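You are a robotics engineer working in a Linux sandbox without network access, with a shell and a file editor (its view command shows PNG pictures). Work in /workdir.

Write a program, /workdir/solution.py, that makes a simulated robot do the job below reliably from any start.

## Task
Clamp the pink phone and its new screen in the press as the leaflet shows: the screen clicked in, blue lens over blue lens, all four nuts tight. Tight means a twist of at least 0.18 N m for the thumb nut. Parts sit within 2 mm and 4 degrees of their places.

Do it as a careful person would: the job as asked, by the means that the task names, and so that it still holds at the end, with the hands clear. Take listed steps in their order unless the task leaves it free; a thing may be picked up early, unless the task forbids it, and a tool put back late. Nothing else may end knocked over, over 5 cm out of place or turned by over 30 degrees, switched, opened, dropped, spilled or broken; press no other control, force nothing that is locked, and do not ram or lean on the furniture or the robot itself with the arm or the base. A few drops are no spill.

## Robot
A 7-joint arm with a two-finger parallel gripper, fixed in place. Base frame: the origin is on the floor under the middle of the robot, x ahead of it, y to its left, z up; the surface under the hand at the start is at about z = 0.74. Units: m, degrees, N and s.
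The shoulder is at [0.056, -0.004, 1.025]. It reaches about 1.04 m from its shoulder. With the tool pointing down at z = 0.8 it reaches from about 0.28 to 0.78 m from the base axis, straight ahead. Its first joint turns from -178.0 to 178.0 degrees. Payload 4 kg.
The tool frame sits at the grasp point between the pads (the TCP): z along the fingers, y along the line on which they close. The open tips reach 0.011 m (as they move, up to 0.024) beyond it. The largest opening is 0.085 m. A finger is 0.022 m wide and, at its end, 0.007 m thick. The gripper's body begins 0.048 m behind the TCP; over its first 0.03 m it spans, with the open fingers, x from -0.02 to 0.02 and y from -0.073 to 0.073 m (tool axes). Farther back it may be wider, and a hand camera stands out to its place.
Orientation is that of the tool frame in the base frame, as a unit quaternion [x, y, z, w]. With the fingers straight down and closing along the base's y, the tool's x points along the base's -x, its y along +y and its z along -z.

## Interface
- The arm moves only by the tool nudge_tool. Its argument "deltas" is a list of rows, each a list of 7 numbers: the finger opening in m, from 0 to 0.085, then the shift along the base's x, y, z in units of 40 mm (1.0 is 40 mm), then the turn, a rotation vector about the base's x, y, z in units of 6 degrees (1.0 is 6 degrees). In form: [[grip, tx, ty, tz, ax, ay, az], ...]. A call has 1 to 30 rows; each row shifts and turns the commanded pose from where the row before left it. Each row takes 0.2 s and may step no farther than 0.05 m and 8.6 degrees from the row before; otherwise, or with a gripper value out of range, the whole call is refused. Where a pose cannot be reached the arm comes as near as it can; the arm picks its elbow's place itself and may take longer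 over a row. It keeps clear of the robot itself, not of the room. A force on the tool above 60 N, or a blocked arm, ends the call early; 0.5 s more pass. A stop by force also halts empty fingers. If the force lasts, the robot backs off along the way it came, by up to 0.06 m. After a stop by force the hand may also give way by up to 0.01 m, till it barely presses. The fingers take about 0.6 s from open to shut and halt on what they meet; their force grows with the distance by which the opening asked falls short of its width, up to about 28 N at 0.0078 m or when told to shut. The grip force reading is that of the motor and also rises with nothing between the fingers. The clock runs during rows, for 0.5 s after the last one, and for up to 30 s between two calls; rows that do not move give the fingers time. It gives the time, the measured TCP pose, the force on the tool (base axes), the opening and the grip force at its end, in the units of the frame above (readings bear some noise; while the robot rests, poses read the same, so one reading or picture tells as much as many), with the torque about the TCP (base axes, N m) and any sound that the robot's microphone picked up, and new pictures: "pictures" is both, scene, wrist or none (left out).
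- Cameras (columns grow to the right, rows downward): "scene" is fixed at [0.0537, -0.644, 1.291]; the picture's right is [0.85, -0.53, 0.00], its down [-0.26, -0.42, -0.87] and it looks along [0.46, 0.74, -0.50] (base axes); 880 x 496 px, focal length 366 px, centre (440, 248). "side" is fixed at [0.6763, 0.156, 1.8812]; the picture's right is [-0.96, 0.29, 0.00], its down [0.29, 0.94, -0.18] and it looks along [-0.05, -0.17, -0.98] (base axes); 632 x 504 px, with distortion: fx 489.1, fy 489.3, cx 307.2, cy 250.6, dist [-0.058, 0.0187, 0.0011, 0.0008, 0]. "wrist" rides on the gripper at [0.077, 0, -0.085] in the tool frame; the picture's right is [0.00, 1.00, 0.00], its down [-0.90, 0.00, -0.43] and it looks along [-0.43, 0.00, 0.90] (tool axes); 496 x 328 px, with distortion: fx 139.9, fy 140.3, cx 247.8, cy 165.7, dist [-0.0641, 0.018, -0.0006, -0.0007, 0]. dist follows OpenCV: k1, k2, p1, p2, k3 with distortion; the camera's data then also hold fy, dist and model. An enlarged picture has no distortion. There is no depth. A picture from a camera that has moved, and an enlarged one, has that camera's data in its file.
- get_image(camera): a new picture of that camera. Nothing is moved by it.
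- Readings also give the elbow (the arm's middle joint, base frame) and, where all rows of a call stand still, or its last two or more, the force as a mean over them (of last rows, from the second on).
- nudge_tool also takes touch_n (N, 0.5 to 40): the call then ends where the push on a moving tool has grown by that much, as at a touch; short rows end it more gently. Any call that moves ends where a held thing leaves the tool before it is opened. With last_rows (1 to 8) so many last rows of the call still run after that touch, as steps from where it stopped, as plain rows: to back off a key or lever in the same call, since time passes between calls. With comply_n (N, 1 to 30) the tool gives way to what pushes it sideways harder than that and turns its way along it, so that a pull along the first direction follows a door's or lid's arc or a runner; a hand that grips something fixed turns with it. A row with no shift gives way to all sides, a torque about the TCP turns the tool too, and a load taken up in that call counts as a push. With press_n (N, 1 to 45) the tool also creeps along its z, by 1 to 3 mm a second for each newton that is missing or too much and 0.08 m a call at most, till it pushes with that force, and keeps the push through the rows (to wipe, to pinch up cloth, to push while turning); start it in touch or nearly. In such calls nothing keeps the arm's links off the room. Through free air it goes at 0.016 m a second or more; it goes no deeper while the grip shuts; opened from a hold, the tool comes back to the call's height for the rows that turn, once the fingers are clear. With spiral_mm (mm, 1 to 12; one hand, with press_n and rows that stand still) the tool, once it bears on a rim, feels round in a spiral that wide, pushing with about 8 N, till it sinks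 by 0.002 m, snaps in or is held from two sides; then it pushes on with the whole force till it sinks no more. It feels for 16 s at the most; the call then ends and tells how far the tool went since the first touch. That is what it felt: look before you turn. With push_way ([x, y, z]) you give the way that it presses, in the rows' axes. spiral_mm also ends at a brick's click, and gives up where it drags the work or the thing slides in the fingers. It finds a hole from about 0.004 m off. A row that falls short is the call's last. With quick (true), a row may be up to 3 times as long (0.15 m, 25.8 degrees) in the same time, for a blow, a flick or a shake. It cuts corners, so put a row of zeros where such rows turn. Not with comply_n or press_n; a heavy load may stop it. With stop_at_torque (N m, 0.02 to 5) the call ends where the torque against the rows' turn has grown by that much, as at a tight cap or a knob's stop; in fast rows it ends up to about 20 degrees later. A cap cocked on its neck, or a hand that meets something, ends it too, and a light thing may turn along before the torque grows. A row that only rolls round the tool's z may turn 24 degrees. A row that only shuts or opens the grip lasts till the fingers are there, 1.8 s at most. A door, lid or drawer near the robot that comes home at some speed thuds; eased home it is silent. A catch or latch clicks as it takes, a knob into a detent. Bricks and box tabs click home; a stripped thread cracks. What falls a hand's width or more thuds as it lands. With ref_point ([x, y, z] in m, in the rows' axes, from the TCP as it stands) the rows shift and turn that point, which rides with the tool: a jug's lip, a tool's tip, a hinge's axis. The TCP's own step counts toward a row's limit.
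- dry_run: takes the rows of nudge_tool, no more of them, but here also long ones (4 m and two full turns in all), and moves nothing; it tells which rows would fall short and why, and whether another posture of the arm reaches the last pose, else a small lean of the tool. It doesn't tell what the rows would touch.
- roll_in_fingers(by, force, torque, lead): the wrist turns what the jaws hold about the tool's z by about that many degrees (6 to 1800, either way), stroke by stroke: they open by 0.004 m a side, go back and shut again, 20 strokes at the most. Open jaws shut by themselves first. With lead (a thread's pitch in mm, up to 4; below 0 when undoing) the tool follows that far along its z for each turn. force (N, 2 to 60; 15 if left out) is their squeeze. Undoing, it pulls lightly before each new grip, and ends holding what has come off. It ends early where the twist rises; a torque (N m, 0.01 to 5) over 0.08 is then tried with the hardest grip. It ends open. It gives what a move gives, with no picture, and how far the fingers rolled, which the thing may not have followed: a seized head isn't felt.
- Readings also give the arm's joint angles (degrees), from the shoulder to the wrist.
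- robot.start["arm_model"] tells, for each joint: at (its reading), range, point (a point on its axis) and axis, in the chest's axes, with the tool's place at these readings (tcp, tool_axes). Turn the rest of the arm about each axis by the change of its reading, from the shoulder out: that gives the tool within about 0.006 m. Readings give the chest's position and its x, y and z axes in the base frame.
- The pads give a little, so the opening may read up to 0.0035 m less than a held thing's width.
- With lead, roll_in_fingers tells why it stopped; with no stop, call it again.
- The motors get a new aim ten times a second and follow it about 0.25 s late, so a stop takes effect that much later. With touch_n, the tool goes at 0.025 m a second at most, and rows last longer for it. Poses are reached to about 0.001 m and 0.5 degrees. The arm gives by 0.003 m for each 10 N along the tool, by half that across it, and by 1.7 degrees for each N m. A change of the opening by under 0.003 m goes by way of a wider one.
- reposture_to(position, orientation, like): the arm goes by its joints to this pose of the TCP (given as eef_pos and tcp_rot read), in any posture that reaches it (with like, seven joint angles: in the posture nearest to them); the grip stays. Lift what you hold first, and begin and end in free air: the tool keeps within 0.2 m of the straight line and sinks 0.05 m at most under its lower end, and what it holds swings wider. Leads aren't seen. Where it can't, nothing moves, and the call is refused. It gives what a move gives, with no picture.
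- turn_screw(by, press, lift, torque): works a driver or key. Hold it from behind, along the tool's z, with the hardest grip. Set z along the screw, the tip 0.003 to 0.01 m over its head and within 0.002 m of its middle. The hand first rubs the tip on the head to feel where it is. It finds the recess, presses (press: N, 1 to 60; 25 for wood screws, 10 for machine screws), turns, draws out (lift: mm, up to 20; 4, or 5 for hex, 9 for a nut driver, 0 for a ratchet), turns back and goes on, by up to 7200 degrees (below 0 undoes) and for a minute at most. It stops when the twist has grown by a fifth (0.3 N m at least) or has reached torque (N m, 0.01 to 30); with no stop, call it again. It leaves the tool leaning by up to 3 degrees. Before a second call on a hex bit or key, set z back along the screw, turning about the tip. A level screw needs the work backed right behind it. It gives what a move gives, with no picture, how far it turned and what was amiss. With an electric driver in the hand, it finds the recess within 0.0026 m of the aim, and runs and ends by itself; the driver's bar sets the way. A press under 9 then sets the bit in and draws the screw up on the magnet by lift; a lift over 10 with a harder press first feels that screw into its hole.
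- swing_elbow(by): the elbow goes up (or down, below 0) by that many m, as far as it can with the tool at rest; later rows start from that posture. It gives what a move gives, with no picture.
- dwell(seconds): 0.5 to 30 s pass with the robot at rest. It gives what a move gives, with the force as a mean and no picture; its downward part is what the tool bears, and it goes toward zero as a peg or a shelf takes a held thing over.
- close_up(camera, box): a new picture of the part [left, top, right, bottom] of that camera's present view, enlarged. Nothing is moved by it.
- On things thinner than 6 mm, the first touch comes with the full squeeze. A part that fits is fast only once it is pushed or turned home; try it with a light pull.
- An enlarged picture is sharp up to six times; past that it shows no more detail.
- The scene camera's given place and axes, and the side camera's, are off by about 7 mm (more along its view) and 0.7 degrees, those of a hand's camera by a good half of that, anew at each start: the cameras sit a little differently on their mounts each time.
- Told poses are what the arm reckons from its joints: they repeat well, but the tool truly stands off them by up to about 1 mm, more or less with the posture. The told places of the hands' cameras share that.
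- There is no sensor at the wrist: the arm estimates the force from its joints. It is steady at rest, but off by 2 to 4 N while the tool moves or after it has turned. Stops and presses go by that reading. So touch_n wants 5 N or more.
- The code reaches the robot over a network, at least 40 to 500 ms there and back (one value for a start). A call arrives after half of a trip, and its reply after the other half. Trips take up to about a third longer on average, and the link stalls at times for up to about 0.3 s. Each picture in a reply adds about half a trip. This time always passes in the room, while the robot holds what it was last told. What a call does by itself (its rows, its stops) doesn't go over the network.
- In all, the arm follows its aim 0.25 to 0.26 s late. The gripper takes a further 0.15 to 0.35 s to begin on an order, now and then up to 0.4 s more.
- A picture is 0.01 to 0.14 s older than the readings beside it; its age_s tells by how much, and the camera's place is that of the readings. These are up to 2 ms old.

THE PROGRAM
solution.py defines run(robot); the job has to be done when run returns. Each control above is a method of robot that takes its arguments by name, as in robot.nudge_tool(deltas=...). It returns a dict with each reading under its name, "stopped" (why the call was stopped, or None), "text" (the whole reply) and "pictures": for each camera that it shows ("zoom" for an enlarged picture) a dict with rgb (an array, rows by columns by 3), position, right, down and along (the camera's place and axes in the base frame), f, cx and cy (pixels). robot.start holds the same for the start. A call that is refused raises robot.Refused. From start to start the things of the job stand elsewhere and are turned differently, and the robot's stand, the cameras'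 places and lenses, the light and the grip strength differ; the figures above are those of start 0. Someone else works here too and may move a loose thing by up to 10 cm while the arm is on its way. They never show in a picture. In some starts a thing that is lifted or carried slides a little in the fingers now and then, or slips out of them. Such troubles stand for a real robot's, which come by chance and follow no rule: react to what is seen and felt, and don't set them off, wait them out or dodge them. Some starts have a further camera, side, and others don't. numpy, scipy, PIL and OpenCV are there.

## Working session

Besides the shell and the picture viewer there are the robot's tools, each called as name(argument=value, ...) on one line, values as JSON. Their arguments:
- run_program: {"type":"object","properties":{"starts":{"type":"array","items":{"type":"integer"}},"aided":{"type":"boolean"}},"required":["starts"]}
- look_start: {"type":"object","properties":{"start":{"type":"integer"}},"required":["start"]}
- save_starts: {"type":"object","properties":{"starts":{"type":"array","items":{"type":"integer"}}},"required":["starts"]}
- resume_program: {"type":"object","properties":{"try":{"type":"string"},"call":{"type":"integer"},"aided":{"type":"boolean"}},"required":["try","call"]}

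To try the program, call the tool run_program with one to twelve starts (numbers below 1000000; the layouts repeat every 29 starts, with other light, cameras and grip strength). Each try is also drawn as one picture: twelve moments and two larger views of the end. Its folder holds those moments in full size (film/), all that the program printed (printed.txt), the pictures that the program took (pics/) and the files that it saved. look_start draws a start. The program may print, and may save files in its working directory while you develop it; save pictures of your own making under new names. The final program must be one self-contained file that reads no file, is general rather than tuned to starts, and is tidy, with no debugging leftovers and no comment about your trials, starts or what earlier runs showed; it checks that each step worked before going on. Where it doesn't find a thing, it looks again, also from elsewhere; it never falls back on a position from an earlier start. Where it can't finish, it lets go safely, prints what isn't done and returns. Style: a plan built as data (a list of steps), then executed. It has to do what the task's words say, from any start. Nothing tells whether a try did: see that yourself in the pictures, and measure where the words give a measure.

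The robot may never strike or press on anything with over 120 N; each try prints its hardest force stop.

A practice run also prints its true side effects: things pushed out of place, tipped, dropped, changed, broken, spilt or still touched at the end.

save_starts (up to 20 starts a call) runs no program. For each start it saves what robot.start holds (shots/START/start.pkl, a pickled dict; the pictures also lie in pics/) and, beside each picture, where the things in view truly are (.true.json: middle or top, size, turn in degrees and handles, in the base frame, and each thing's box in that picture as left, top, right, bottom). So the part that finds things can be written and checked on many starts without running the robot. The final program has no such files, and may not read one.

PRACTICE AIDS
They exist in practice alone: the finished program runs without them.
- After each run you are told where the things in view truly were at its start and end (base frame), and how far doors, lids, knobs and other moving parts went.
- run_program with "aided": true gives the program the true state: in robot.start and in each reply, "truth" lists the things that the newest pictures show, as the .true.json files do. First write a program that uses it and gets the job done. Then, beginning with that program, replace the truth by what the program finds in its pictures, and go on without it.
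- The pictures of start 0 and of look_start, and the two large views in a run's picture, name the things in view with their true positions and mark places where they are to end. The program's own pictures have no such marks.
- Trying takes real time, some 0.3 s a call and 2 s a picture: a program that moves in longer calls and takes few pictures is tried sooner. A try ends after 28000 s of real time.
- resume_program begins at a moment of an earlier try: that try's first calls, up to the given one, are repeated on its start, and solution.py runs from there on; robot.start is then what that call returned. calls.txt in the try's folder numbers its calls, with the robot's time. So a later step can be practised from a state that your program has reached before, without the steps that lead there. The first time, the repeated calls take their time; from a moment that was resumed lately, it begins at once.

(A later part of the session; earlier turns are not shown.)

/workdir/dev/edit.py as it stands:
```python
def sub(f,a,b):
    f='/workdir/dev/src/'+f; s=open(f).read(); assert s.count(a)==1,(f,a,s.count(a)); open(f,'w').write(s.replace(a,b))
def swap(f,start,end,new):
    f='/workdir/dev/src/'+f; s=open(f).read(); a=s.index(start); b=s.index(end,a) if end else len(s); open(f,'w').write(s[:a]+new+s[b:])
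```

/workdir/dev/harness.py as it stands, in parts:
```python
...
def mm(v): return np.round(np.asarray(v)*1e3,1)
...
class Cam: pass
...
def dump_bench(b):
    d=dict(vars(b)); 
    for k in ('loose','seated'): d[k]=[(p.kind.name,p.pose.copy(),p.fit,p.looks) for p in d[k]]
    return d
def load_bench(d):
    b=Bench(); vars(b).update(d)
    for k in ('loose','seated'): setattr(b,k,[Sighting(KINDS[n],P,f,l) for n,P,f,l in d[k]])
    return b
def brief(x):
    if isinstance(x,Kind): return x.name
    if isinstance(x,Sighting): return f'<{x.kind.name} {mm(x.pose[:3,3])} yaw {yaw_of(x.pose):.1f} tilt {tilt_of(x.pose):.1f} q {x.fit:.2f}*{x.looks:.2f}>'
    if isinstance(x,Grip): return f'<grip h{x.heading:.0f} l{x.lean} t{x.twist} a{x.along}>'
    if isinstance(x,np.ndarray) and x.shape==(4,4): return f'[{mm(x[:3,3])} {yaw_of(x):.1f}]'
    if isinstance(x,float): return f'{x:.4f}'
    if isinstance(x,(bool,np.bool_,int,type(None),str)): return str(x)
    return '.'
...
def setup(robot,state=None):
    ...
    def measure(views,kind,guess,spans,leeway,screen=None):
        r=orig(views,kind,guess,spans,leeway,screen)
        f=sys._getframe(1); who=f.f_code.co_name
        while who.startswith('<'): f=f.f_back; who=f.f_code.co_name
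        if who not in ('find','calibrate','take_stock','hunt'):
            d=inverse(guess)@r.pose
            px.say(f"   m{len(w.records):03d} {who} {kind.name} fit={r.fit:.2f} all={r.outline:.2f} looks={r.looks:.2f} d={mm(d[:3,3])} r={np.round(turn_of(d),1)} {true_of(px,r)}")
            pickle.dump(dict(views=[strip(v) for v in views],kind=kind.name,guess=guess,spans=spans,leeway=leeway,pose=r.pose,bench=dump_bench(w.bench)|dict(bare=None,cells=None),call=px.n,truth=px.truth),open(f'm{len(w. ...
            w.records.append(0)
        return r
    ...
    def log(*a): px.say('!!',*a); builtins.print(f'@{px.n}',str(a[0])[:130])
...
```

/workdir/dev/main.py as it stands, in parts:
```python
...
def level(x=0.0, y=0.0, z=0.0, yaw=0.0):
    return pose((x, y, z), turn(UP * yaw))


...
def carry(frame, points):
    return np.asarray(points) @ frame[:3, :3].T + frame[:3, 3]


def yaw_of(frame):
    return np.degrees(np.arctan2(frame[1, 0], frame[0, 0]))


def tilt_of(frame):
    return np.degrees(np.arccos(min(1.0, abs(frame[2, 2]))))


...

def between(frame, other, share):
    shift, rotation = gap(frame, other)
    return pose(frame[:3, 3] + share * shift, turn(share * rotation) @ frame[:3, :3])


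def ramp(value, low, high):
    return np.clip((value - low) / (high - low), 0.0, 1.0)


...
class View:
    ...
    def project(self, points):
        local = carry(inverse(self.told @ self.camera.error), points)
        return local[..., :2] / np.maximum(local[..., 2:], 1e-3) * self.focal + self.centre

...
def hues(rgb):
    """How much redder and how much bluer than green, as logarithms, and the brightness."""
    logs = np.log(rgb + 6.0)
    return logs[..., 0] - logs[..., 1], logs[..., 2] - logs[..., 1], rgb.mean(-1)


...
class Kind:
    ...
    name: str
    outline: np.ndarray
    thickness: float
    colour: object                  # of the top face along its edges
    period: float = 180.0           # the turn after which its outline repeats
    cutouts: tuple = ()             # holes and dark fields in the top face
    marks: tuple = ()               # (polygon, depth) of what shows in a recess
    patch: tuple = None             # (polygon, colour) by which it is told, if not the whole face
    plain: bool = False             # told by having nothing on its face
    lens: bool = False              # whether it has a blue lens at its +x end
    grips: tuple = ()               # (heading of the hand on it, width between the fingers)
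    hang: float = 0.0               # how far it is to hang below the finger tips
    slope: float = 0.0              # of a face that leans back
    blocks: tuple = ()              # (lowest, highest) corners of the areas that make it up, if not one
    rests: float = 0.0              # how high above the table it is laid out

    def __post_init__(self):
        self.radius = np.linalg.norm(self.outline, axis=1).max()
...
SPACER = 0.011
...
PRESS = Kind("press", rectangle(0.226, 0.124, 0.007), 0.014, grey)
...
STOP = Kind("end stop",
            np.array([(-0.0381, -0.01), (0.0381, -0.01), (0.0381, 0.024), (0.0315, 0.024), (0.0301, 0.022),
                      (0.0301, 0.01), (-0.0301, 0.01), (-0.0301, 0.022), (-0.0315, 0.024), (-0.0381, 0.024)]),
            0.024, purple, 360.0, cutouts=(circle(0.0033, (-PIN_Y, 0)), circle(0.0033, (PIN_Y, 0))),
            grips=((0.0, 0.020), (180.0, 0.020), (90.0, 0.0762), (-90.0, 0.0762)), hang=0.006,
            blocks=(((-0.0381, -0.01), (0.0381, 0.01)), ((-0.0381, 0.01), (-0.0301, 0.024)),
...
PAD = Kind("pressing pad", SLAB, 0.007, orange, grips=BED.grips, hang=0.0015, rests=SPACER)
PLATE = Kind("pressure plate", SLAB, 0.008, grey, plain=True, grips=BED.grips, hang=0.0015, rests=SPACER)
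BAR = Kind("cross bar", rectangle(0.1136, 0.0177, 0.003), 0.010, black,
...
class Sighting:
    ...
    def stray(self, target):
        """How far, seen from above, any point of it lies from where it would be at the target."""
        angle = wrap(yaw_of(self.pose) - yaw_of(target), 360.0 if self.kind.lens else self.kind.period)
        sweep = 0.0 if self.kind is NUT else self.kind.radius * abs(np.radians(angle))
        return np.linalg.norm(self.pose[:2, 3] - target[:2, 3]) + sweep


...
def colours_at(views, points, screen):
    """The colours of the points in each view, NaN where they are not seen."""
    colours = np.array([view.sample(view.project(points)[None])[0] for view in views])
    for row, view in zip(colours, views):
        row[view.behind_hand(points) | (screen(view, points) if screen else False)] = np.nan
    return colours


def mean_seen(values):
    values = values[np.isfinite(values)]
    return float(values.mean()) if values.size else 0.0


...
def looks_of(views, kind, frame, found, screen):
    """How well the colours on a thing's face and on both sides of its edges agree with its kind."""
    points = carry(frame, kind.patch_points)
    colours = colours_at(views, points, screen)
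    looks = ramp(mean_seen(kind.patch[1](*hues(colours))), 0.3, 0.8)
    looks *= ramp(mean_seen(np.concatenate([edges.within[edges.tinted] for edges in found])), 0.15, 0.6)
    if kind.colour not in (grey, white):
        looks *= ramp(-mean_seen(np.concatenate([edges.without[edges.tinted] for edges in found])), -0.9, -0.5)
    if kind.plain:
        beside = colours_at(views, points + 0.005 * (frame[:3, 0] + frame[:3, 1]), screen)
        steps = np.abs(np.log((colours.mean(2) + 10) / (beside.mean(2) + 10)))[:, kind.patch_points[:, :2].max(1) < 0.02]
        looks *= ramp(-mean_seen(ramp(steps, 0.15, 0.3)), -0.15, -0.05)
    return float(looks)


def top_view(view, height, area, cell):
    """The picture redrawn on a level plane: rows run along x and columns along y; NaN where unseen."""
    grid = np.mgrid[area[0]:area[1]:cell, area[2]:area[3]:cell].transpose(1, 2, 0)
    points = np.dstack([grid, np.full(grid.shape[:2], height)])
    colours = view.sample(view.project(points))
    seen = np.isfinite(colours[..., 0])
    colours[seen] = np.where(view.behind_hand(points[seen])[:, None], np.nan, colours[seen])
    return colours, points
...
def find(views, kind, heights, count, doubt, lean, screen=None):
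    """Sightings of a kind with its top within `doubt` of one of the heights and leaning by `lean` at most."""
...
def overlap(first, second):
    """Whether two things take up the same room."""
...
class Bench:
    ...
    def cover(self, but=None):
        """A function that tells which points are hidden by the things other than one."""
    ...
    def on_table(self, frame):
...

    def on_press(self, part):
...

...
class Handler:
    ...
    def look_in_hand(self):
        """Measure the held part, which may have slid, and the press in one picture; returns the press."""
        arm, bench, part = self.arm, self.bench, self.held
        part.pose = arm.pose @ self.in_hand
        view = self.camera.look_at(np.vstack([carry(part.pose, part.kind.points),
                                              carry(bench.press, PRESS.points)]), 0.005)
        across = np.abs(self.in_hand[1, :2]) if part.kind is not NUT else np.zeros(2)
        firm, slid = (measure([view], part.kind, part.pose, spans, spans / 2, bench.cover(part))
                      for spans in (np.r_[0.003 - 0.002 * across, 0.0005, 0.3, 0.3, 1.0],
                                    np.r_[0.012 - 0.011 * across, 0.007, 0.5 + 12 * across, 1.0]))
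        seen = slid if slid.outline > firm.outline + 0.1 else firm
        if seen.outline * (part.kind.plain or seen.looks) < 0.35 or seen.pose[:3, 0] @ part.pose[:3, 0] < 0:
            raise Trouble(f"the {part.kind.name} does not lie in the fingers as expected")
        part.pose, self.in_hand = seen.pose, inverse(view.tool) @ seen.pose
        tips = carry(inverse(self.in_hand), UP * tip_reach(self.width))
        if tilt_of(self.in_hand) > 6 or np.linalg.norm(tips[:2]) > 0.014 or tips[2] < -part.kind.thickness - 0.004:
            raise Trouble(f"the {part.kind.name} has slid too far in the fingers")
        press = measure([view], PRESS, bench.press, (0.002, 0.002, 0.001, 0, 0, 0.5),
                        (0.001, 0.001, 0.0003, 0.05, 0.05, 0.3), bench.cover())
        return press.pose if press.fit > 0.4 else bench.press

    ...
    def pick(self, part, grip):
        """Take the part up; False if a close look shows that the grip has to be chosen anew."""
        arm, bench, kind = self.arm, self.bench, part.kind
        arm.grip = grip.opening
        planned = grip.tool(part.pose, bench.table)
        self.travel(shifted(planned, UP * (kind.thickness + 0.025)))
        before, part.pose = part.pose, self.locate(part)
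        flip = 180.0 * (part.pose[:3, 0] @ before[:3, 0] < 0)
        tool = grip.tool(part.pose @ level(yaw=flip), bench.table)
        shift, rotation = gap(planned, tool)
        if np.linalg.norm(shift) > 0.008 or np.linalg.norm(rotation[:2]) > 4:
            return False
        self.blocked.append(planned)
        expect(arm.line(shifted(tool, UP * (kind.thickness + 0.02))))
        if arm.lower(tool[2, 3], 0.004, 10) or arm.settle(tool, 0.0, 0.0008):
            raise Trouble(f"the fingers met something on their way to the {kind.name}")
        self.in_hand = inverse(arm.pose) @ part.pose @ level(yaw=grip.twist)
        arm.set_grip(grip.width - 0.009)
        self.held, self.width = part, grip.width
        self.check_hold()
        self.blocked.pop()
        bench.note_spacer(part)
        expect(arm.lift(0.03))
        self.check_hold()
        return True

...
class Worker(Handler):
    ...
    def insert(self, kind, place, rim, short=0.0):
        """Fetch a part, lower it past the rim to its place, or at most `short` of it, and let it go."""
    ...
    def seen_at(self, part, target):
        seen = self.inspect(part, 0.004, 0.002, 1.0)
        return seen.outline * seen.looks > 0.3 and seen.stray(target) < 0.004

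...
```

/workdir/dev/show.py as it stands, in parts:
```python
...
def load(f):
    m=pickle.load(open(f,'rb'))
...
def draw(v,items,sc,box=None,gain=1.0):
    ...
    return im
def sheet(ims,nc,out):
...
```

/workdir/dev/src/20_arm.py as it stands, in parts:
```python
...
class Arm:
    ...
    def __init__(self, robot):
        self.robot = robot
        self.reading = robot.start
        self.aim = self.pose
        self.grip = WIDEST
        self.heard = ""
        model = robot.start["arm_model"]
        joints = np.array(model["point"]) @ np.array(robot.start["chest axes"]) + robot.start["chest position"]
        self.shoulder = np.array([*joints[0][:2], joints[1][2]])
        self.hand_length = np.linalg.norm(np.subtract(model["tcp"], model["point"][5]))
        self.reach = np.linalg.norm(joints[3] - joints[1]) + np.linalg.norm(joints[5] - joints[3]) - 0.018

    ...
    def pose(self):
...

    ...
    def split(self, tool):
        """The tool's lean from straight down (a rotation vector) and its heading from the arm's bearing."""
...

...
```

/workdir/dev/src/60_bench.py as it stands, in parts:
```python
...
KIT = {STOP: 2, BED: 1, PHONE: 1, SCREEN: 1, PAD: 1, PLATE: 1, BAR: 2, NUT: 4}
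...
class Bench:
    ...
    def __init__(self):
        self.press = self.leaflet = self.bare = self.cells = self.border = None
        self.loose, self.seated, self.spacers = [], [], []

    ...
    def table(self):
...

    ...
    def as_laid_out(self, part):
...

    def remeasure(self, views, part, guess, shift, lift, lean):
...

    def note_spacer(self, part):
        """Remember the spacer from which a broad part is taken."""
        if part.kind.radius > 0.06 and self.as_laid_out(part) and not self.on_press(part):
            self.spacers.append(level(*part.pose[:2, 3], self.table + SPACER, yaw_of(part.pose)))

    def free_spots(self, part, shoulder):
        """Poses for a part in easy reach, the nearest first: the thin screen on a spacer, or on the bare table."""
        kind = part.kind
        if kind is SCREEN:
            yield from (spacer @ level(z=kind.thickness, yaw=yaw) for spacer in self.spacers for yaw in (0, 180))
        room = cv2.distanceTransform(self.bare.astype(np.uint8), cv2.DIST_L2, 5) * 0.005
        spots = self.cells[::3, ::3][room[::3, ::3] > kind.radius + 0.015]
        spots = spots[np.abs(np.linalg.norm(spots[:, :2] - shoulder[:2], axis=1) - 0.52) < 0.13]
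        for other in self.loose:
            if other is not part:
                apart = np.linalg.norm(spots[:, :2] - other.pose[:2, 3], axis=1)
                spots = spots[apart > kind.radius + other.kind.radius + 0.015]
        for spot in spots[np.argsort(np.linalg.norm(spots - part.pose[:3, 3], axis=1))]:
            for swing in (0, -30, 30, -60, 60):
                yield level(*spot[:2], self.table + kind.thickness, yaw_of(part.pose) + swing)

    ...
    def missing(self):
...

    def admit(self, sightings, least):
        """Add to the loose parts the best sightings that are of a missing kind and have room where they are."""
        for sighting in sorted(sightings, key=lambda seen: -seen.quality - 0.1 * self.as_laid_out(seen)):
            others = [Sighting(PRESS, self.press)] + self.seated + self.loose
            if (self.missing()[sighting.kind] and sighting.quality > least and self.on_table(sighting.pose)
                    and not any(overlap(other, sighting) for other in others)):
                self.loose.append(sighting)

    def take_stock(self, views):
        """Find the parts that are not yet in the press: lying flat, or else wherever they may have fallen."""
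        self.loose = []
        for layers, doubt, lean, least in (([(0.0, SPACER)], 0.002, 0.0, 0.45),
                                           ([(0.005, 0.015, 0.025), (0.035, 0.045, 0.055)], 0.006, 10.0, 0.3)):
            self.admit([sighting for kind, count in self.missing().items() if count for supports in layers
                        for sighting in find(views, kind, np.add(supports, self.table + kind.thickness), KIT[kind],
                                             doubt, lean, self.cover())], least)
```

View /workdir/start0/pics/000_scene.png

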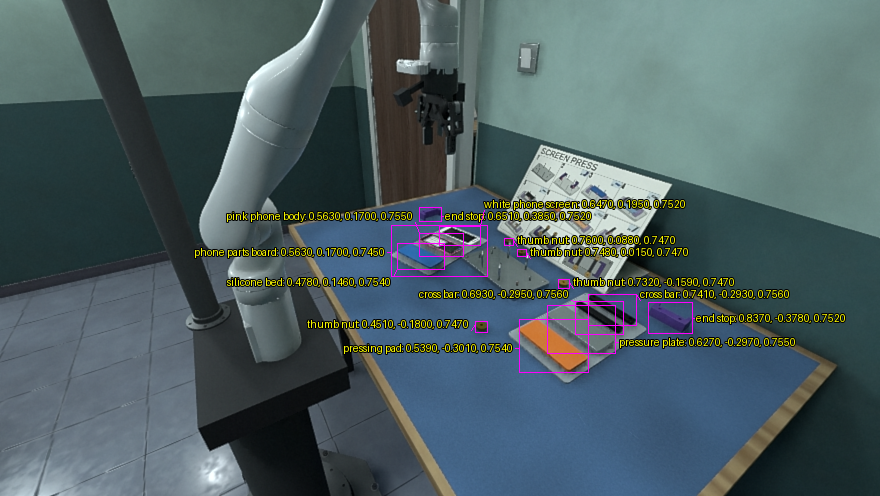

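```bash
cd /workdir; cat dev/t_stock.py; cat dev/show.py; ls runs/*/stock*.pkl | wc -l; ls runs/022_start2; ls shots
```

```text
import sys,json,glob,time,pickle
from harness import *
from multiprocessing import Pool
cv2.setNumThreads(1)
def truth(n):
    T={}
    for f in glob.glob(f'/workdir/shots/{n}/pics/*.true.json'):
        for t in json.load(open(f))['things']: T[(t['name'],tuple(t['centre']))]=t
    return [t for t in T.values() if t['name'] in TRUE.values()]
def one(a):
    n,f=a; d=pickle.load(open(f,'rb'))
    for v in d['views']: v.rgb=v.rgb.astype(np.float32)
    b=load_bench(d['bench']); b.seated=[]; t0=time.process_time(); b.take_stock(d['views']); dt=time.process_time()-t0
    T=truth(n); out=[]; worst=np.zeros(2); q=1
    for p in b.loose:
        c=carry(p.pose,[0,p.kind.outline[:,1].max()/2+p.kind.outline[:,1].min()/2,-p.kind.thickness/2])
        t=min((t for t in T if t['name']==TRUE[p.kind.name]),key=lambda t:np.linalg.norm(t['centre']-c)); e=mm(c-t['centre'])
        ey=wrap(yaw_of(p.pose)-t['yaw'],360 if p.kind.lens else 180) if p.kind not in (NUT,STOP) else 0
        bad=np.hypot(*e[:2])>4.5 or abs(e[2])>3.5 or abs(ey)>3 or p.quality<0.6 or tilt_of(p.pose)>2
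        if bad: out.append(f'{p.kind.name} e={e} yaw {ey:.0f} tilt {tilt_of(p.pose):.0f} q={p.fit:.2f}*{p.looks:.2f}')
        else: worst=np.maximum(worst,[np.hypot(*e[:2]),abs(e[2])]); q=min(q,p.quality)
    return f"{n} {f[-6:-4]} {dt:.0f}s miss {[k.name for k,c in b.missing().items() if c]} rest {np.round(worst,1)} q{q:.2f} "+' | '.join(out)
if __name__=='__main__':
    jobs=[(0,'/workdir/runs/019_start0/stock0.pkl')]+[(n,f'/workdir/runs/020_start{n}/stock{k}.pkl') for n in range(1,11) for k in (0,1)]
    if len(sys.argv)>1: jobs=[j for j in jobs if str(j[0]) in sys.argv[1:]]
    with Pool(2) as P:
        for r in P.imap(one,jobs): print(r,flush=True)
"""show.py OUT SCALE NCOLS file.pkl[:x0,y0,x1,y1] ... : fitted outlines over the pictures"""
import sys,pickle
from harness import *
from PIL import Image
def load(f):
    m=pickle.load(open(f,'rb'))
    for v in m['views']: v.rgb=v.rgb.astype(np.float32)
    m['K']=KINDS[m['kind']]; m['B']=load_bench(m['bench']); return m
def draw(v,items,sc,box=None,gain=1.0):
    h,w=v.rgb.shape[:2]; x0,y0,x1,y1=box or (0,0,w,h)
    im=cv2.resize(np.clip(v.rgb[y0:y1,x0:x1]*gain,0,255).astype(np.uint8),None,fx=sc,fy=sc,interpolation=cv2.INTER_CUBIC)
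    for pts,col in items:
        for p in (v.project(pts)-(x0,y0)+0.5)*sc-0.5: cv2.circle(im,tuple(int(c) for c in np.rint(p*4)),4,col,-1,cv2.LINE_AA,2)
    return im
def sheet(ims,nc,out):
    H=max(i.shape[0] for i in ims); W=max(i.shape[1] for i in ims); M=np.zeros((H*((len(ims)-1)//nc+1),W*nc,3),np.uint8)
    for i,im in enumerate(ims): M[i//nc*H:i//nc*H+im.shape[0],i%nc*W:i%nc*W+im.shape[1]]=im
    Image.fromarray(M).save(out)
if __name__=='__main__':
    out,sc,nc=sys.argv[1],float(sys.argv[2]),int(sys.argv[3]); ims=[]
    for a in sys.argv[4:]:
        f,_,b=a.partition(':'); m=load(f); K=m['K']; v=m['views'][0]
        ims.append(draw(v,[(carry(m['pose'],K.points[K.role!='foot']),(0,255,0))],sc,tuple(map(int,b.split(','))) if b else None,min(2.5,max(1,100/v.rgb.mean()))))
    sheet(ims,nc,out)
100
calls.txt
film
film.png
m000.pkl
m001.pkl
m002.pkl
m003.pkl
m004.pkl
m005.pkl
m006.pkl
m007.pkl
m008.pkl
m009.pkl
m010.pkl
m011.pkl
m012.pkl
m013.pkl
m014.pkl
m015.pkl
m016.pkl
m017.pkl
m018.pkl
m019.pkl
m020.pkl
m021.pkl
m022.pkl
m023.pkl
m024.pkl
m025.pkl
m026.pkl
m027.pkl
m028.pkl
m029.pkl
m030.pkl
m031.pkl
m032.pkl
m033.pkl
m034.pkl
m035.pkl
m036.pkl
m037.pkl
m038.pkl
m039.pkl
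m040.pkl
m041.pkl
m042.pkl
m043.pkl
m044.pkl
m045.pkl
m046.pkl
m047.pkl
m048.pkl
m049.pkl
m050.pkl
m051.pkl
m052.pkl
m053.pkl
m054.pkl
m055.pkl
m056.pkl
m057.pkl
m058.pkl
m059.pkl
m060.pkl
m061.pkl
m062.pkl
m063.pkl
m064.pkl
m065.pkl
m066.pkl
m067.pkl
m068.pkl
m069.pkl
m070.pkl
m071.pkl
m072.pkl
m073.pkl
m074.pkl
m075.pkl
m076.pkl
m077.pkl
m078.pkl
m079.pkl
m080.pkl
m081.pkl
m082.pkl
m083.pkl
m084.pkl
m085.pkl
m086.pkl
m087.pkl
m088.pkl
m089.pkl
m090.pkl
m091.pkl
m092.pkl
m093.pkl
m094.pkl
m095.pkl
m096.pkl
m097.pkl
m098.pkl
m099.pkl
m100.pkl
m101.pkl
m102.pkl
m103.pkl
m104.pkl
m105.pkl
m106.pkl
m107.pkl
m108.pkl
m109.pkl
m110.pkl
m111.pkl
m112.pkl
m113.pkl
m114.pkl
pics
printed.txt
solution.py
state_1.pkl
state_2.pkl
state_3.pkl
state_4.pkl
state_5.pkl
state_6.pkl
state_7.pkl
stock0.pkl
stock1.pkl
stock2.pkl
stock3.pkl
stock4.pkl
stock5.pkl
trace.txt
0
1
10
11
12
13
14
2
3
4
5
6
7
8
9
```

```bash
cd /workdir; grep -nE "heard|roll_" runs/022_start14/trace.txt | grep -v VISIT | sed -E 's/ p=\[[^]]*\]//; s/ j=\[[^]]*\]//; s/ w=[0-9.]*//' | tail -32 | cut -c1-220
```

```text
341:223 nudge delta=13 touch=6 t=326.5 F=[-0.5,-0.3,0.6] row 13: TOUCH {'heard': 'snap'}
577:378 nudge delta=2 press=12 spira=3 t=524.6 F=[0.1,0.4,1.3] row 2: it sank and bears again,or is held from tw {'the tool went since the first touch': [0.0,0.0001,-0.0084],'heard': 'pop'}
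579:379 nudge delta=3 t=526.4 F=[0.4,0.4,0.1]  {'heard': 'snap'}
799:511 roll_ by=720 lead=1.0 torqu=0.08 t=736.4 F=[1.1,0.3,0.8]  {'fingers rolled': 720.0,'strokes': 5}
819:527 roll_ by=720 lead=1.0 torqu=0.08 t=810.0 F=[1.6,0.7,-0.8]  {'fingers rolled': 720.0,'strokes': 5}
838:542 roll_ by=251 lead=1.0 torqu=0.08 t=854.0 F=[-1.0,-1.0,-1.3]  {'fingers rolled': 251.0,'strokes': 3}
857:557 roll_ by=720 lead=1.0 torqu=0.08 t=886.5 F=[0.0,-1.1,-0.7] the twist at the wrist rose to the torque asked fo {'fingers rolled': 2.0,'strokes': 2}
876:572 roll_ by=720 lead=1.0 torqu=0.08 t=917.2 F=[-0.6,0.8,0.2] the twist at the wrist rose to the torque asked fo {'fingers rolled': 9.0,'strokes': 2}
895:587 roll_ by=720 lead=1.0 torqu=0.08 t=986.1 F=[1.2,-0.4,-1.0]  {'fingers rolled': 720.0,'strokes': 5}
914:602 roll_ by=720 lead=1.0 torqu=0.08 t=1058.9 F=[0.3,0.0,-2.2]  {'fingers rolled': 720.0,'strokes': 5}
933:617 roll_ by=720 lead=1.0 torqu=0.08 t=1132.4 F=[-1.8,-0.5,0.4]  {'fingers rolled': 720.0,'strokes': 5}
952:632 roll_ by=720 lead=1.0 torqu=0.08 t=1205.4 F=[-0.1,1.4,1.4]  {'fingers rolled': 720.0,'strokes': 5}
971:647 roll_ by=215 lead=1.0 torqu=0.08 t=1238.9 F=[2.8,-0.7,0.8]  {'fingers rolled': 215.0,'strokes': 2}
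990:662 roll_ by=720 lead=1.0 torqu=0.08 t=1320.3 F=[-0.5,-0.3,-0.7]  {'fingers rolled': 720.0,'strokes': 6}
1009:677 roll_ by=720 lead=1.0 torqu=0.08 t=1393.4 F=[0.6,-1.2,1.1]  {'fingers rolled': 720.0,'strokes': 5}
1028:692 roll_ by=720 lead=1.0 torqu=0.08 t=1439.6 F=[0.1,-0.7,1.3] it has come off its thread and is still held {'heard': 'pop','fingers rolled': 420.0,'strokes': 3}
1041:703 roll_ by=720 lead=1.0 torqu=0.08 t=1478.7 F=[2.9,0.3,2.1] it has come off its thread and is still held {'fingers rolled': 430.0,'strokes': 3}
1054:714 roll_ by=720 lead=1.0 torqu=0.08 t=1498.5 F=[-1.5,0.6,-0.6] it has come off its thread and is still held {'fingers rolled': 11.0,'strokes': 1}
1066:724 roll_ by=720 lead=1.0 torqu=0.08 t=1544.3 F=[0.1,1.2,1.4] it has come off its thread and is still held {'fingers rolled': 590.0,'strokes': 4}
1079:735 roll_ by=90 lead=1.0 torqu=0.3 t=1564.2 F=[-0.8,0.9,0.1] it has come off its thread and is still held {'heard': 'snap','fingers rolled': 11.0,'strokes': 1}
1080:736 nudge delta=3 t=1565.8 F=[-1.2,0.8,-0.2]  {'heard': 'pop'}
1091:745 roll_ by=90 lead=1.0 torqu=0.3 t=1577.8 F=[0.1,-0.6,1.0] it has come off its thread and is still held {'fingers rolled': 11.0,'strokes': 1}
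1103:755 roll_ by=90 lead=1.0 torqu=0.3 t=1590.7 F=[-0.4,0.5,0.5] it has come off its thread and is still held {'fingers rolled': 1.0,'strokes': 1}
1115:765 roll_ by=90 lead=1.0 torqu=0.3 t=1603.8 F=[0.7,-1.9,-0.1] it has come off its thread and is still held {'fingers rolled': 2.0,'strokes': 1}
1127:775 roll_ by=90 lead=1.0 torqu=0.3 t=1617.4 F=[-1.3,-0.4,-1.2] it has come off its thread and is still held {'fingers rolled': 21.0,'strokes': 1}
1146:790 roll_ by=90 lead=1.0 torqu=0.3 t=1641.8 F=[-0.2,0.3,-1.2] it has come off its thread and is still held {'fingers rolled': 11.0,'strokes': 1}
1154:797 nudge delta=4 t=1654.6 F=[0.0,0.2,-2.0]  {'heard': 'snap'}
1165:805 roll_ by=90 lead=1.0 torqu=0.3 t=1665.1 F=[0.5,-0.6,-0.4] it has come off its thread and is still held {'fingers rolled': 2.0,'strokes': 1}
1166:806 nudge delta=3 t=1666.7 F=[0.0,-0.4,-1.1]  {'heard': 'pop'}
1173:812 nudge delta=4 t=1677.7 F=[1.4,-0.5,0.5]  {'heard': 'snap'}
1185:821 roll_ by=90 lead=1.0 torqu=0.3 t=1690.1 F=[1.0,-0.9,-1.7] it has come off its thread and is still held {'heard': 'pop','fingers rolled': 11.0,'strokes': 1}
```

```bash
cd /workdir/dev; cat > t_plate.py <<'E'
import sys,json,glob,time,pickle
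from harness import *
from multiprocessing import Pool
from show import draw,sheet
cv2.setNumThreads(1)
def one(f):
    d=pickle.load(open(f,'rb'))
    for v in d['views']: v.rgb=v.rgb.astype(np.float32)
    b=load_bench(d['bench']); b.loose=[p for p in b.loose if p.kind is not PLATE]
    PLATE.plain=False
    out=[]; ims=[]
    S=[s for sup,doubt,lean in (((0,SPACER),.002,0),((.005,.015,.025),.006,10),((.035,.045,.055),.006,10)) for s in find(d['views'],PLATE,np.add(sup,b.table+PLATE.thickness),1,doubt,lean,b.cover())]
    S=[s for s in sorted(S,key=lambda s:-s.quality) if not any(overlap(o,s) for o in [Sighting(PRESS,b.press)]+b.seated+b.loose) and b.on_table(s.pose)]
    for s in S[:4]:
        per=[measure([v],PLATE,s.pose,(1e-4,)*3+(0.01,)*3,(1e-5,)*3+(0.01,)*3,b.cover()) for v in d['views']]
        sp=min([np.linalg.norm(x[:2,3]-s.pose[:2,3]) for x in b.spacers]+[9])
        out.append(f"   {mm(s.pose[:2,3])} h{mm(s.pose[2,3]-b.table)} tilt {tilt_of(s.pose):.0f} fit {s.fit:.2f} all {s.outline:.2f} looks {s.looks:.2f} spacer {sp*1e3:.0f} press {b.on_press(s)}")
    s=S[0]; v=min(d['views'],key=lambda v:np.linalg.norm(v.project(s.pose[:3,3])-v.centre)); c=v.project(s.pose[:3,3]).astype(int)
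    box=(max(0,c[0]-110),max(0,c[1]-90),c[0]+110,c[1]+90)
    return f+'\n'+'\n'.join(out),draw(v,[(carry(s.pose,PLATE.points[PLATE.role=='top'][::3]),(0,255,0))],2,box)
if __name__=='__main__':
    with Pool(2) as P: R=P.map(one,sys.argv[1:])
    for r,_ in R: print(r)
    sheet([i for _,i in R],3,'/tmp/p.png')
E
grep -E "^== |stock[0-9]" ../runs/022_start{2,7,8,10,13}/trace.txt | grep -B1 stock | cut -c1-110 | grep -E "stock[0-9]" | head -50
```

```text
../runs/022_start2/trace.txt:   stock0 cpu 26 missing []
../runs/022_start2/trace.txt:   stock1 cpu 7 missing []
../runs/022_start2/trace.txt:   stock2 cpu 7 missing []
../runs/022_start2/trace.txt:   stock3 cpu 8 missing []
../runs/022_start2/trace.txt:   stock4 cpu 8 missing []
../runs/022_start2/trace.txt:   stock5 cpu 7 missing []
../runs/022_start7/trace.txt:   stock0 cpu 24 missing []
../runs/022_start7/trace.txt:   stock1 cpu 7 missing []
../runs/022_start7/trace.txt:   stock2 cpu 6 missing []
../runs/022_start7/trace.txt:   stock3 cpu 9 missing []
../runs/022_start7/trace.txt:   stock4 cpu 9 missing []
../runs/022_start7/trace.txt:   stock5 cpu 8 missing []
../runs/022_start8/trace.txt:   stock0 cpu 25 missing []
../runs/022_start8/trace.txt:   stock1 cpu 20 missing []
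../runs/022_start8/trace.txt:   stock2 cpu 11 missing []
../runs/022_start8/trace.txt:   stock3 cpu 14 missing []
../runs/022_start8/trace.txt:   stock4 cpu 12 missing []
../runs/022_start8/trace.txt:   stock5 cpu 18 missing []
../runs/022_start8/trace.txt:   stock6 cpu 19 missing []
../runs/022_start8/trace.txt:   stock7 cpu 9 missing []
../runs/022_start8/trace.txt:   stock8 cpu 8 missing []
../runs/022_start8/trace.txt:   stock9 cpu 8 missing []
../runs/022_start8/trace.txt:   stock10 cpu 7 missing []
../runs/022_start8/trace.txt:   stock11 cpu 9 missing []
../runs/022_start10/trace.txt:   stock0 cpu 25 missing []
../runs/022_start10/trace.txt:   stock1 cpu 7 missing []
../runs/022_start10/trace.txt:   stock2 cpu 7 missing []
../runs/022_start10/trace.txt:   stock3 cpu 9 missing []
../runs/022_start10/trace.txt:   stock4 cpu 9 missing []
../runs/022_start10/trace.txt:   stock5 cpu 8 missing []
../runs/022_start13/trace.txt:   stock0 cpu 26 missing []
../runs/022_start13/trace.txt:   stock1 cpu 21 missing []
../runs/022_start13/trace.txt:   stock2 cpu 19 missing []
../runs/022_start13/trace.txt:   stock3 cpu 35 missing ['pressure plate']
../runs/022_start13/trace.txt:   stock4 cpu 8 missing []
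../runs/022_start13/trace.txt:   stock5 cpu 7 missing []
../runs/022_start13/trace.txt:   stock6 cpu 7 missing []
../runs/022_start13/trace.txt:   stock7 cpu 9 missing []
../runs/022_start13/trace.txt:   stock8 cpu 8 missing []
```

```bash
cd /workdir/dev; R=../runs; python t_plate.py $R/022_start2/stock{1,2}.pkl $R/022_start7/stock{1,2}.pkl $R/022_start8/stock{7,8}.pkl $R/022_start10/stock{1,2}.pkl $R/022_start13/stock{3,4,5}.pkl $R/022_start13/stock0.pkl
```

```text
../runs/022_start2/stock1.pkl
   [640.4 169.9] h43.3 tilt 1 fit 0.98 all 0.98 looks 1.00 spacer 252 press True
   [667.6 432.6] h6.9 tilt 0 fit 0.93 all 0.98 looks 1.00 spacer 20 press False
   [668.1 433. ] h6.9 tilt 1 fit 0.93 all 0.98 looks 1.00 spacer 20 press False
   [462.4 430. ] h19.5 tilt 0 fit 0.77 all 0.78 looks 1.00 spacer 14 press False
../runs/022_start2/stock2.pkl
   [657.2 407.8] h53.8 tilt 6 fit 1.00 all 1.00 looks 1.00 spacer 16 press False
   [658.9 408.4] h48.9 tilt 11 fit 0.95 all 0.98 looks 1.00 spacer 16 press False
   [531.6 -98.9] h9.1 tilt 5 fit 0.88 all 0.93 looks 1.00 spacer 20 press False
   [531.5 -98.9] h9.0 tilt 5 fit 0.88 all 0.92 looks 1.00 spacer 20 press False
../runs/022_start7/stock1.pkl
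   [689.4 407. ] h12.2 tilt 4 fit 0.86 all 0.88 looks 1.00 spacer 18 press False
   [467.6 -98.2] h6.0 tilt 4 fit 0.85 all 0.96 looks 1.00 spacer 21 press False
   [692.8 406.8] h6.6 tilt 0 fit 0.85 all 0.95 looks 1.00 spacer 21 press False
   [693.1 407.7] h6.1 tilt 1 fit 0.85 all 0.95 looks 1.00 spacer 22 press False
../runs/022_start7/stock2.pkl
   [691.2 405.8] h12.9 tilt 3 fit 1.00 all 1.00 looks 1.00 spacer 19 press False
   [684.4 395.4] h33.7 tilt 1 fit 1.00 all 1.00 looks 1.00 spacer 9 press False
   [678.4 383.7] h53.9 tilt 5 fit 1.00 all 1.00 looks 1.00 spacer 12 press False
   [674.8 384.2] h62.9 tilt 4 fit 1.00 all 1.00 looks 1.00 spacer 11 press False
../runs/022_start8/stock7.pkl
   [730.  415.5] h7.4 tilt 0 fit 1.00 all 1.00 looks 1.00 spacer 19 press False
   [729.1 415.6] h9.2 tilt 2 fit 1.00 all 1.00 looks 1.00 spacer 18 press False
   [631.1 -74.3] h19.1 tilt 0 fit 0.95 all 0.96 looks 1.00 spacer 88 press False
   [633.  -74.2] h19.9 tilt 9 fit 0.93 all 0.94 looks 1.00 spacer 89 press False
../runs/022_start8/stock8.pkl
   [728.9 417.5] h9.8 tilt 5 fit 1.00 all 1.00 looks 1.00 spacer 19 press False
   [639.5 169.9] h46.8 tilt 4 fit 1.00 all 1.00 looks 1.00 spacer 223 press True
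   [640.  170.6] h44.2 tilt 1 fit 0.99 all 0.99 looks 1.00 spacer 223 press True
   [525.2 -72.9] h7.1 tilt 2 fit 0.92 all 0.98 looks 1.00 spacer 22 press False
../runs/022_start10/stock1.pkl
   [722.7 410.6] h7.4 tilt 0 fit 0.90 all 0.96 looks 1.00 spacer 20 press False
   [721.8 411.8] h8.4 tilt 2 fit 0.84 all 0.94 looks 1.00 spacer 20 press False
   [677.5 379. ] h63.5 tilt 13 fit 0.77 all 0.78 looks 1.00 spacer 35 press False
   [537.4 -76.7] h53.4 tilt 8 fit 0.72 all 0.82 looks 1.00 spacer 13 press False
../runs/022_start10/stock2.pkl
   [705.4 387.1] h56.0 tilt 4 fit 1.00 all 1.00 looks 1.00 spacer 12 press False
   [702.  387.1] h62.6 tilt 3 fit 1.00 all 1.00 looks 1.00 spacer 13 press False
   [532.7 -83.6] h7.8 tilt 3 fit 0.87 all 0.96 looks 1.00 spacer 21 press False
   [532.7 -83.6] h7.8 tilt 3 fit 0.87 all 0.96 looks 1.00 spacer 21 press False
../runs/022_start13/stock3.pkl
   [533.6 313.9] h37.7 tilt 2 fit 1.00 all 1.00 looks 1.00 spacer 9000 press False
   [533.1 313.6] h39.0 tilt 1 fit 0.99 all 1.00 looks 1.00 spacer 9000 press False
   [533.1 313.6] h38.9 tilt 1 fit 0.99 all 1.00 looks 1.00 spacer 9000 press False
   [532.5 299.1] h63.0 tilt 10 fit 0.85 all 0.94 looks 1.00 spacer 9000 press False
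../runs/022_start13/stock4.pkl
   [454.5 262.7] h12.5 tilt 5 fit 1.00 all 1.00 looks 1.00 spacer 19 press False
   [456.1 267.3] h23.6 tilt 5 fit 1.00 all 1.00 looks 1.00 spacer 14 press False
   [459.9 285.3] h64.2 tilt 2 fit 0.99 all 0.99 looks 1.00 spacer 7 press False
   [ 630.9 -170.5] h21.7 tilt 5 fit 0.98 all 0.99 looks 1.00 spacer 88 press False
../runs/022_start13/stock5.pkl
   [ 630.6 -171.5] h25.2 tilt 11 fit 0.97 all 0.97 looks 1.00 spacer 88 press False
   [ 629.3 -171.3] h29.2 tilt 11 fit 0.96 all 0.97 looks 1.00 spacer 86 press False
   [ 630.8 -171.1] h19.0 tilt 0 fit 0.94 all 0.96 looks 1.00 spacer 88 press False
   [ 532.2 -175.3] h31.9 tilt 5 fit 0.92 all 0.93 looks 1.00 spacer 11 press False
../runs/022_start13/stock0.pkl
   [542.9 319.7] h17.8 tilt 0 fit 1.00 all 1.00 looks 1.00 spacer 9000 press False
   [ 631.1 -170.4] h21.6 tilt 4 fit 1.00 all 1.00 looks 1.00 spacer 9000 press False
   [ 631.1 -170.5] h22.7 tilt 6 fit 1.00 all 1.00 looks 1.00 spacer 9000 press False
   [547.3 311.5] h11.5 tilt 3 fit 0.99 all 0.99 looks 1.00 spacer 9000 press False
```

View /tmp/p.png

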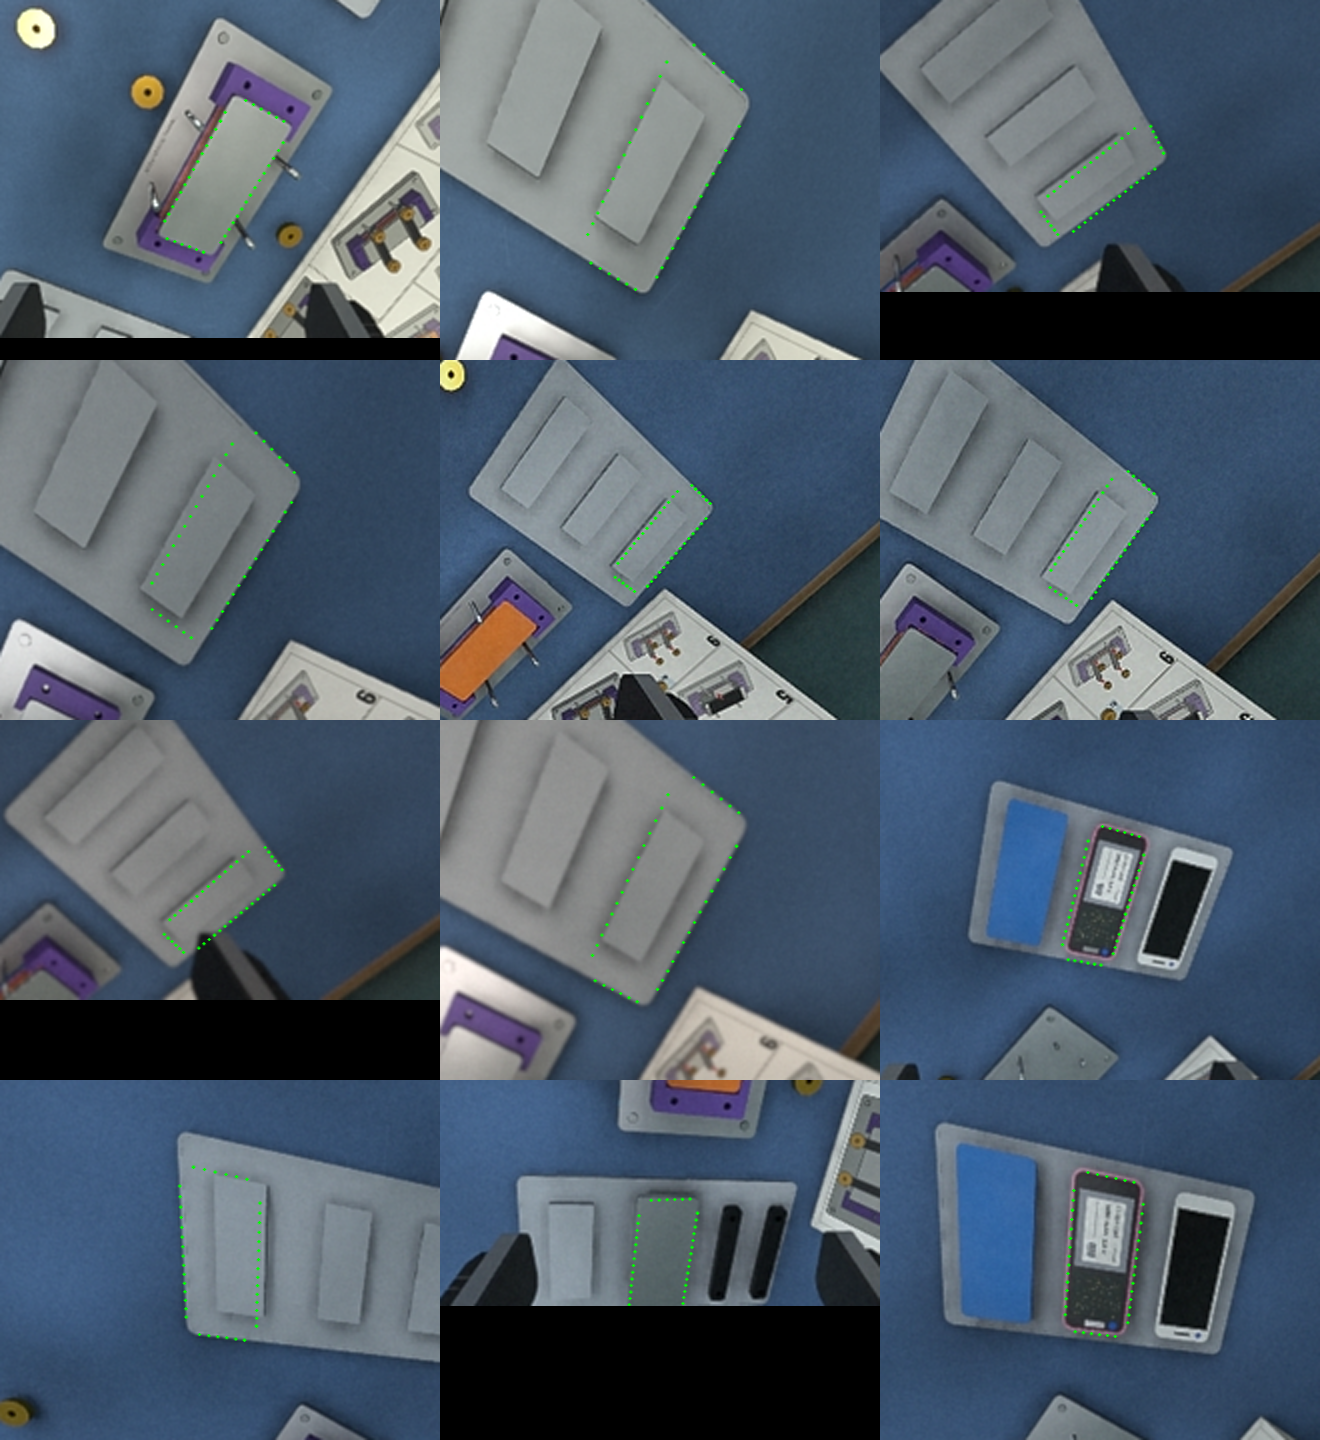

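```bash
cd /workdir/dev; cat edit.py; cat build.sh; python - <<'E'
from edit import *
sub('50_fit','''    points = carry(frame, kind.patch_points)
    colours = colours_at(views, points, screen)
    looks = ramp(mean_seen(kind.patch[1](*hues(colours))), 0.3, 0.8)
''','''    colours = colours_at(views, carry(frame, kind.patch_points), screen)
    looks = ramp(mean_seen(kind.patch[1](*hues(colours))), 0.3, 0.8)
''')
sub('50_fit','''    if kind.plain:
        beside = colours_at(views, points + 0.005 * (frame[:3, 0] + frame[:3, 1]), screen)
        steps = np.abs(np.log((colours.mean(2) + 10) / (beside.mean(2) + 10)))[:, kind.patch_points[:, :2].max(1) < 0.02]
        looks *= ramp(-mean_seen(ramp(steps, 0.15, 0.3)), -0.15, -0.05)
    return float(looks)
''','''    return float(looks)


def plainness(views, part, screen):
    """From 0 for a face with a pattern on it to 1 for a blank one."""
    points = part.kind.patch_points[part.kind.patch_points[:, :2].max(1) < 0.02]
    here, beside = (np.log(colours_at(views, carry(part.pose, points + (step, step, 0)), screen).mean(2) + 10)
                    for step in (0.0, 0.005))
    return ramp(-mean_seen(ramp(np.abs(here - beside), 0.15, 0.3)), -0.15, -0.05)
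''')
sub('40_kinds','''    plain: bool = False             # told by having nothing on its face
''','')
sub('40_kinds','grey, plain=True, ','grey, ')
sub('70_work','seen.outline * (part.kind.plain or seen.looks)','seen.outline * seen.looks')
sub('60_bench','self.loose, self.seated, self.spacers = [], [], []','self.loose, self.seated, self.lost, self.spacers = [], [], [], []')
swap('60_bench','    def note_spacer','    def free_spots','')
sub('70_work','''        bench.note_spacer(part)
''','')
s=open('src/60_bench.py').read()
s=s[:s.index('    def admit')]+'''    def admit(self, sightings, least):
        """Add to the loose parts the best sightings that are of a missing kind and have room where they are."""
        for seen in sorted(sightings, key=lambda seen: -seen.quality - 0.1 * self.as_laid_out(seen)):
            others = [Sighting(PRESS, self.press)] + self.seated + self.loose
            if (self.missing()[seen.kind] and seen.quality > least and self.on_table(seen.pose)
                    and not any(overlap(other, seen) or (other.kind is seen.kind and apart(other.pose, seen.pose) < 0.02)
                                for other in others)):
                self.loose.append(seen)

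    def search(self, views, kind, supports, doubt, lean):
        """Sightings of a kind that rests that high above the table."""
        sightings = find(views, kind, np.add(supports, self.table + kind.thickness), KIT[kind], doubt, lean, self.cover())
        for seen in sightings if kind is PLATE else ():     # it is as grey as the boards and their spacers
            seen.looks *= plainness(views, seen, self.cover())
            seen.looks *= 0.4 if any(apart(spacer, seen.pose) < 0.05 for spacer in self.spacers) else 1.0
        return sightings

    def take_stock(self, views):
        """Find the parts that are not yet in the press: as last seen, lying flat, or wherever they may have fallen."""
        known, self.loose = self.loose + self.lost, []
        self.admit([self.remeasure(views, part, part.pose, 0.006, 0.002, 0.3) for part in known], 0.6)
        for layers, doubt, lean, least in (([(0.0, SPACER)], 0.002, 0.0, 0.45),
                                           ([(0.005, 0.015, 0.025), (0.035, 0.045, 0.055)], 0.006, 10.0, 0.3)):
            self.admit([seen for kind, count in self.missing().items() if count for supports in layers
                        for seen in self.search(views, kind, supports, doubt, lean)], least)
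        self.lost = [part for part in known if self.missing()[part.kind]]
        self.spacers = self.spacers or [level(*part.pose[:2, 3], self.table + SPACER, yaw_of(part.pose))
                                        for part in self.loose if part.kind.radius > 0.06 and self.as_laid_out(part)]
'''
open('src/60_bench.py','w').write(s)
sub('10_geom','''def between(''','''def apart(frame, other):
    """The distance between two poses, seen from above."""
    return np.linalg.norm(frame[:2, 3] - other[:2, 3])


def between(''')
sub('50_fit','return np.linalg.norm(self.pose[:2, 3] - target[:2, 3]) + sweep','return apart(self.pose, target) + sweep')
sub('60_bench','''                apart = np.linalg.norm(spots[:, :2] - other.pose[:2, 3], axis=1)
                spots = spots[apart > kind.radius + other.kind.radius + 0.015]''','''                away = np.linalg.norm(spots[:, :2] - other.pose[:2, 3], axis=1)
                spots = spots[away > kind.radius + other.kind.radius + 0.015]''')
sub('60_bench','''            yield from (spacer @ level(z=kind.thickness, yaw=yaw) for spacer in self.spacers for yaw in (0, 180))''',
'''            yield from (spacer @ level(z=kind.thickness, yaw=yaw) for spacer in self.spacers for yaw in (0, 180)
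                        if all(other is part or apart(other.pose, spacer) > 0.06 for other in self.loose))''')
sub('20_arm','''        self.aim = self.pose
        return self.reading
''','''        self.aim = self.pose
        self.heard += str(self.reading.get("heard", ""))
        return self.reading
''')
E
sed -i "s/for k in ('loose','seated'): d\[k\]=\[(p.kind.name,p.pose.copy(),p.fit,p.looks) for p in d\[k\]\]/for k in ('loose','seated','lost'): d[k]=[(p.kind.name,p.pose.copy(),p.fit,p.looks) for p in d[k]]/; s/for k in ('loose','seated'): setattr(b,k,\[Sighting(KINDS\[n\],P,f,l) for n,P,f,l in d\[k\]\])/for k in ('loose','seated','lost'): setattr(b,k,[Sighting(KINDS[n],P,f,l) for n,P,f,l in d.get(k,[])])/; s/not in ('find','calibrate','take_stock','hunt')/not in ('find','calibrate','take_stock','hunt') and sys._getframe(2).f_code.co_name!='<listcomp>'/" harness.py
cat >> harness.py <<'E'
def which(robot):
    import glob
    p=np.array(robot.start['pictures']['scene']['position'])
    for f in glob.glob('/workdir/shots/*/start.pkl'):
        if np.allclose(pickle.load(open(f,'rb'))['pictures']['scene']['position'],p,atol=1e-5): return int(f.split('/')[-2])
    return -1
E
./build.sh; python --version; grep -n "lost" harness.py | cut -c1-80; python - <<'E'
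import sys; sys.path.insert(0,'/workdir/dev')
from harness import *
for f in ['022_start2/stock1','022_start7/stock1','022_start10/stock1','022_start13/stock1','022_start13/stock4','022_start8/stock7']:
    d=pickle.load(open(f'/workdir/runs/{f}.pkl','rb'))
    for v in d['views']: v.rgb=v.rgb.astype(np.float32)
    b=load_bench(d['bench']); t=time.time(); b.take_stock(d['views']); print(f,round(time.time()-t),[k.name for k,c in b.missing().items() if c])
    print('   ',*[brief(p) for p in b.loose if p.kind in (PLATE,STOP)])
E
```

```text
def sub(f,a,b):
    f='/workdir/dev/src/'+f; s=open(f).read(); assert s.count(a)==1,(f,a,s.count(a)); open(f,'w').write(s.replace(a,b))
def swap(f,start,end,new):
    f='/workdir/dev/src/'+f; s=open(f).read(); a=s.index(start); b=s.index(end,a) if end else len(s); open(f,'w').write(s[:a]+new+s[b:])
#!/bin/sh
cd /workdir/dev && cat src/*.py > main.py && python3 -m py_compile main.py
Python 3.13.15
34:    for k in ('loose','seated','lost'): d[k]=[(p.kind.name,p.pose.copy(),p.fi
38:    for k in ('loose','seated','lost'): setattr(b,k,[Sighting(KINDS[n],P,f,l)
022_start2/stock1 9 []
    <pressure plate [667.6 432.6 746.3] yaw 89.6 tilt 0.0 q 0.93*1.00>
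022_start7/stock1 8 []
    <pressure plate [692.8 406.8 747.6] yaw 87.0 tilt 0.0 q 0.85*1.00>
022_start10/stock1 9 []
    <pressure plate [722.7 410.6 747.6] yaw 92.3 tilt 0.0 q 0.90*1.00>
022_start13/stock1 22 []
    <end stop [ 811.8 -386.9  764.8] yaw -86.9 tilt 0.0 q 0.98*1.00> <end stop [882.1 454.7 764.6] yaw 104.7 tilt 0.0 q 0.98*1.00> <pressure plate [ 631.  -170.9  759.4] yaw 91.1 tilt 0.0 q 0.96*1.00>
022_start13/stock4 9 []
    <pressure plate [454.3 266.5 759.2] yaw 117.6 tilt 0.0 q 0.83*1.00>
022_start8/stock7 10 []
    <pressure plate [631.1 -74.3 759.3] yaw 83.1 tilt 0.0 q 0.95*1.00>Traceback (most recent call last):
  File "<stdin>", line 2, in <module>
  File "/workdir/dev/edit.py", line 2, in sub
    f='/workdir/dev/src/'+f; s=open(f).read(); assert s.count(a)==1,(f,a,s.count(a)); open(f,'w').write(s.replace(a,b))
                               ~~~~^^^
FileNotFoundError: [Errno 2] No such file or directory: '/workdir/dev/src/50_fit'
```

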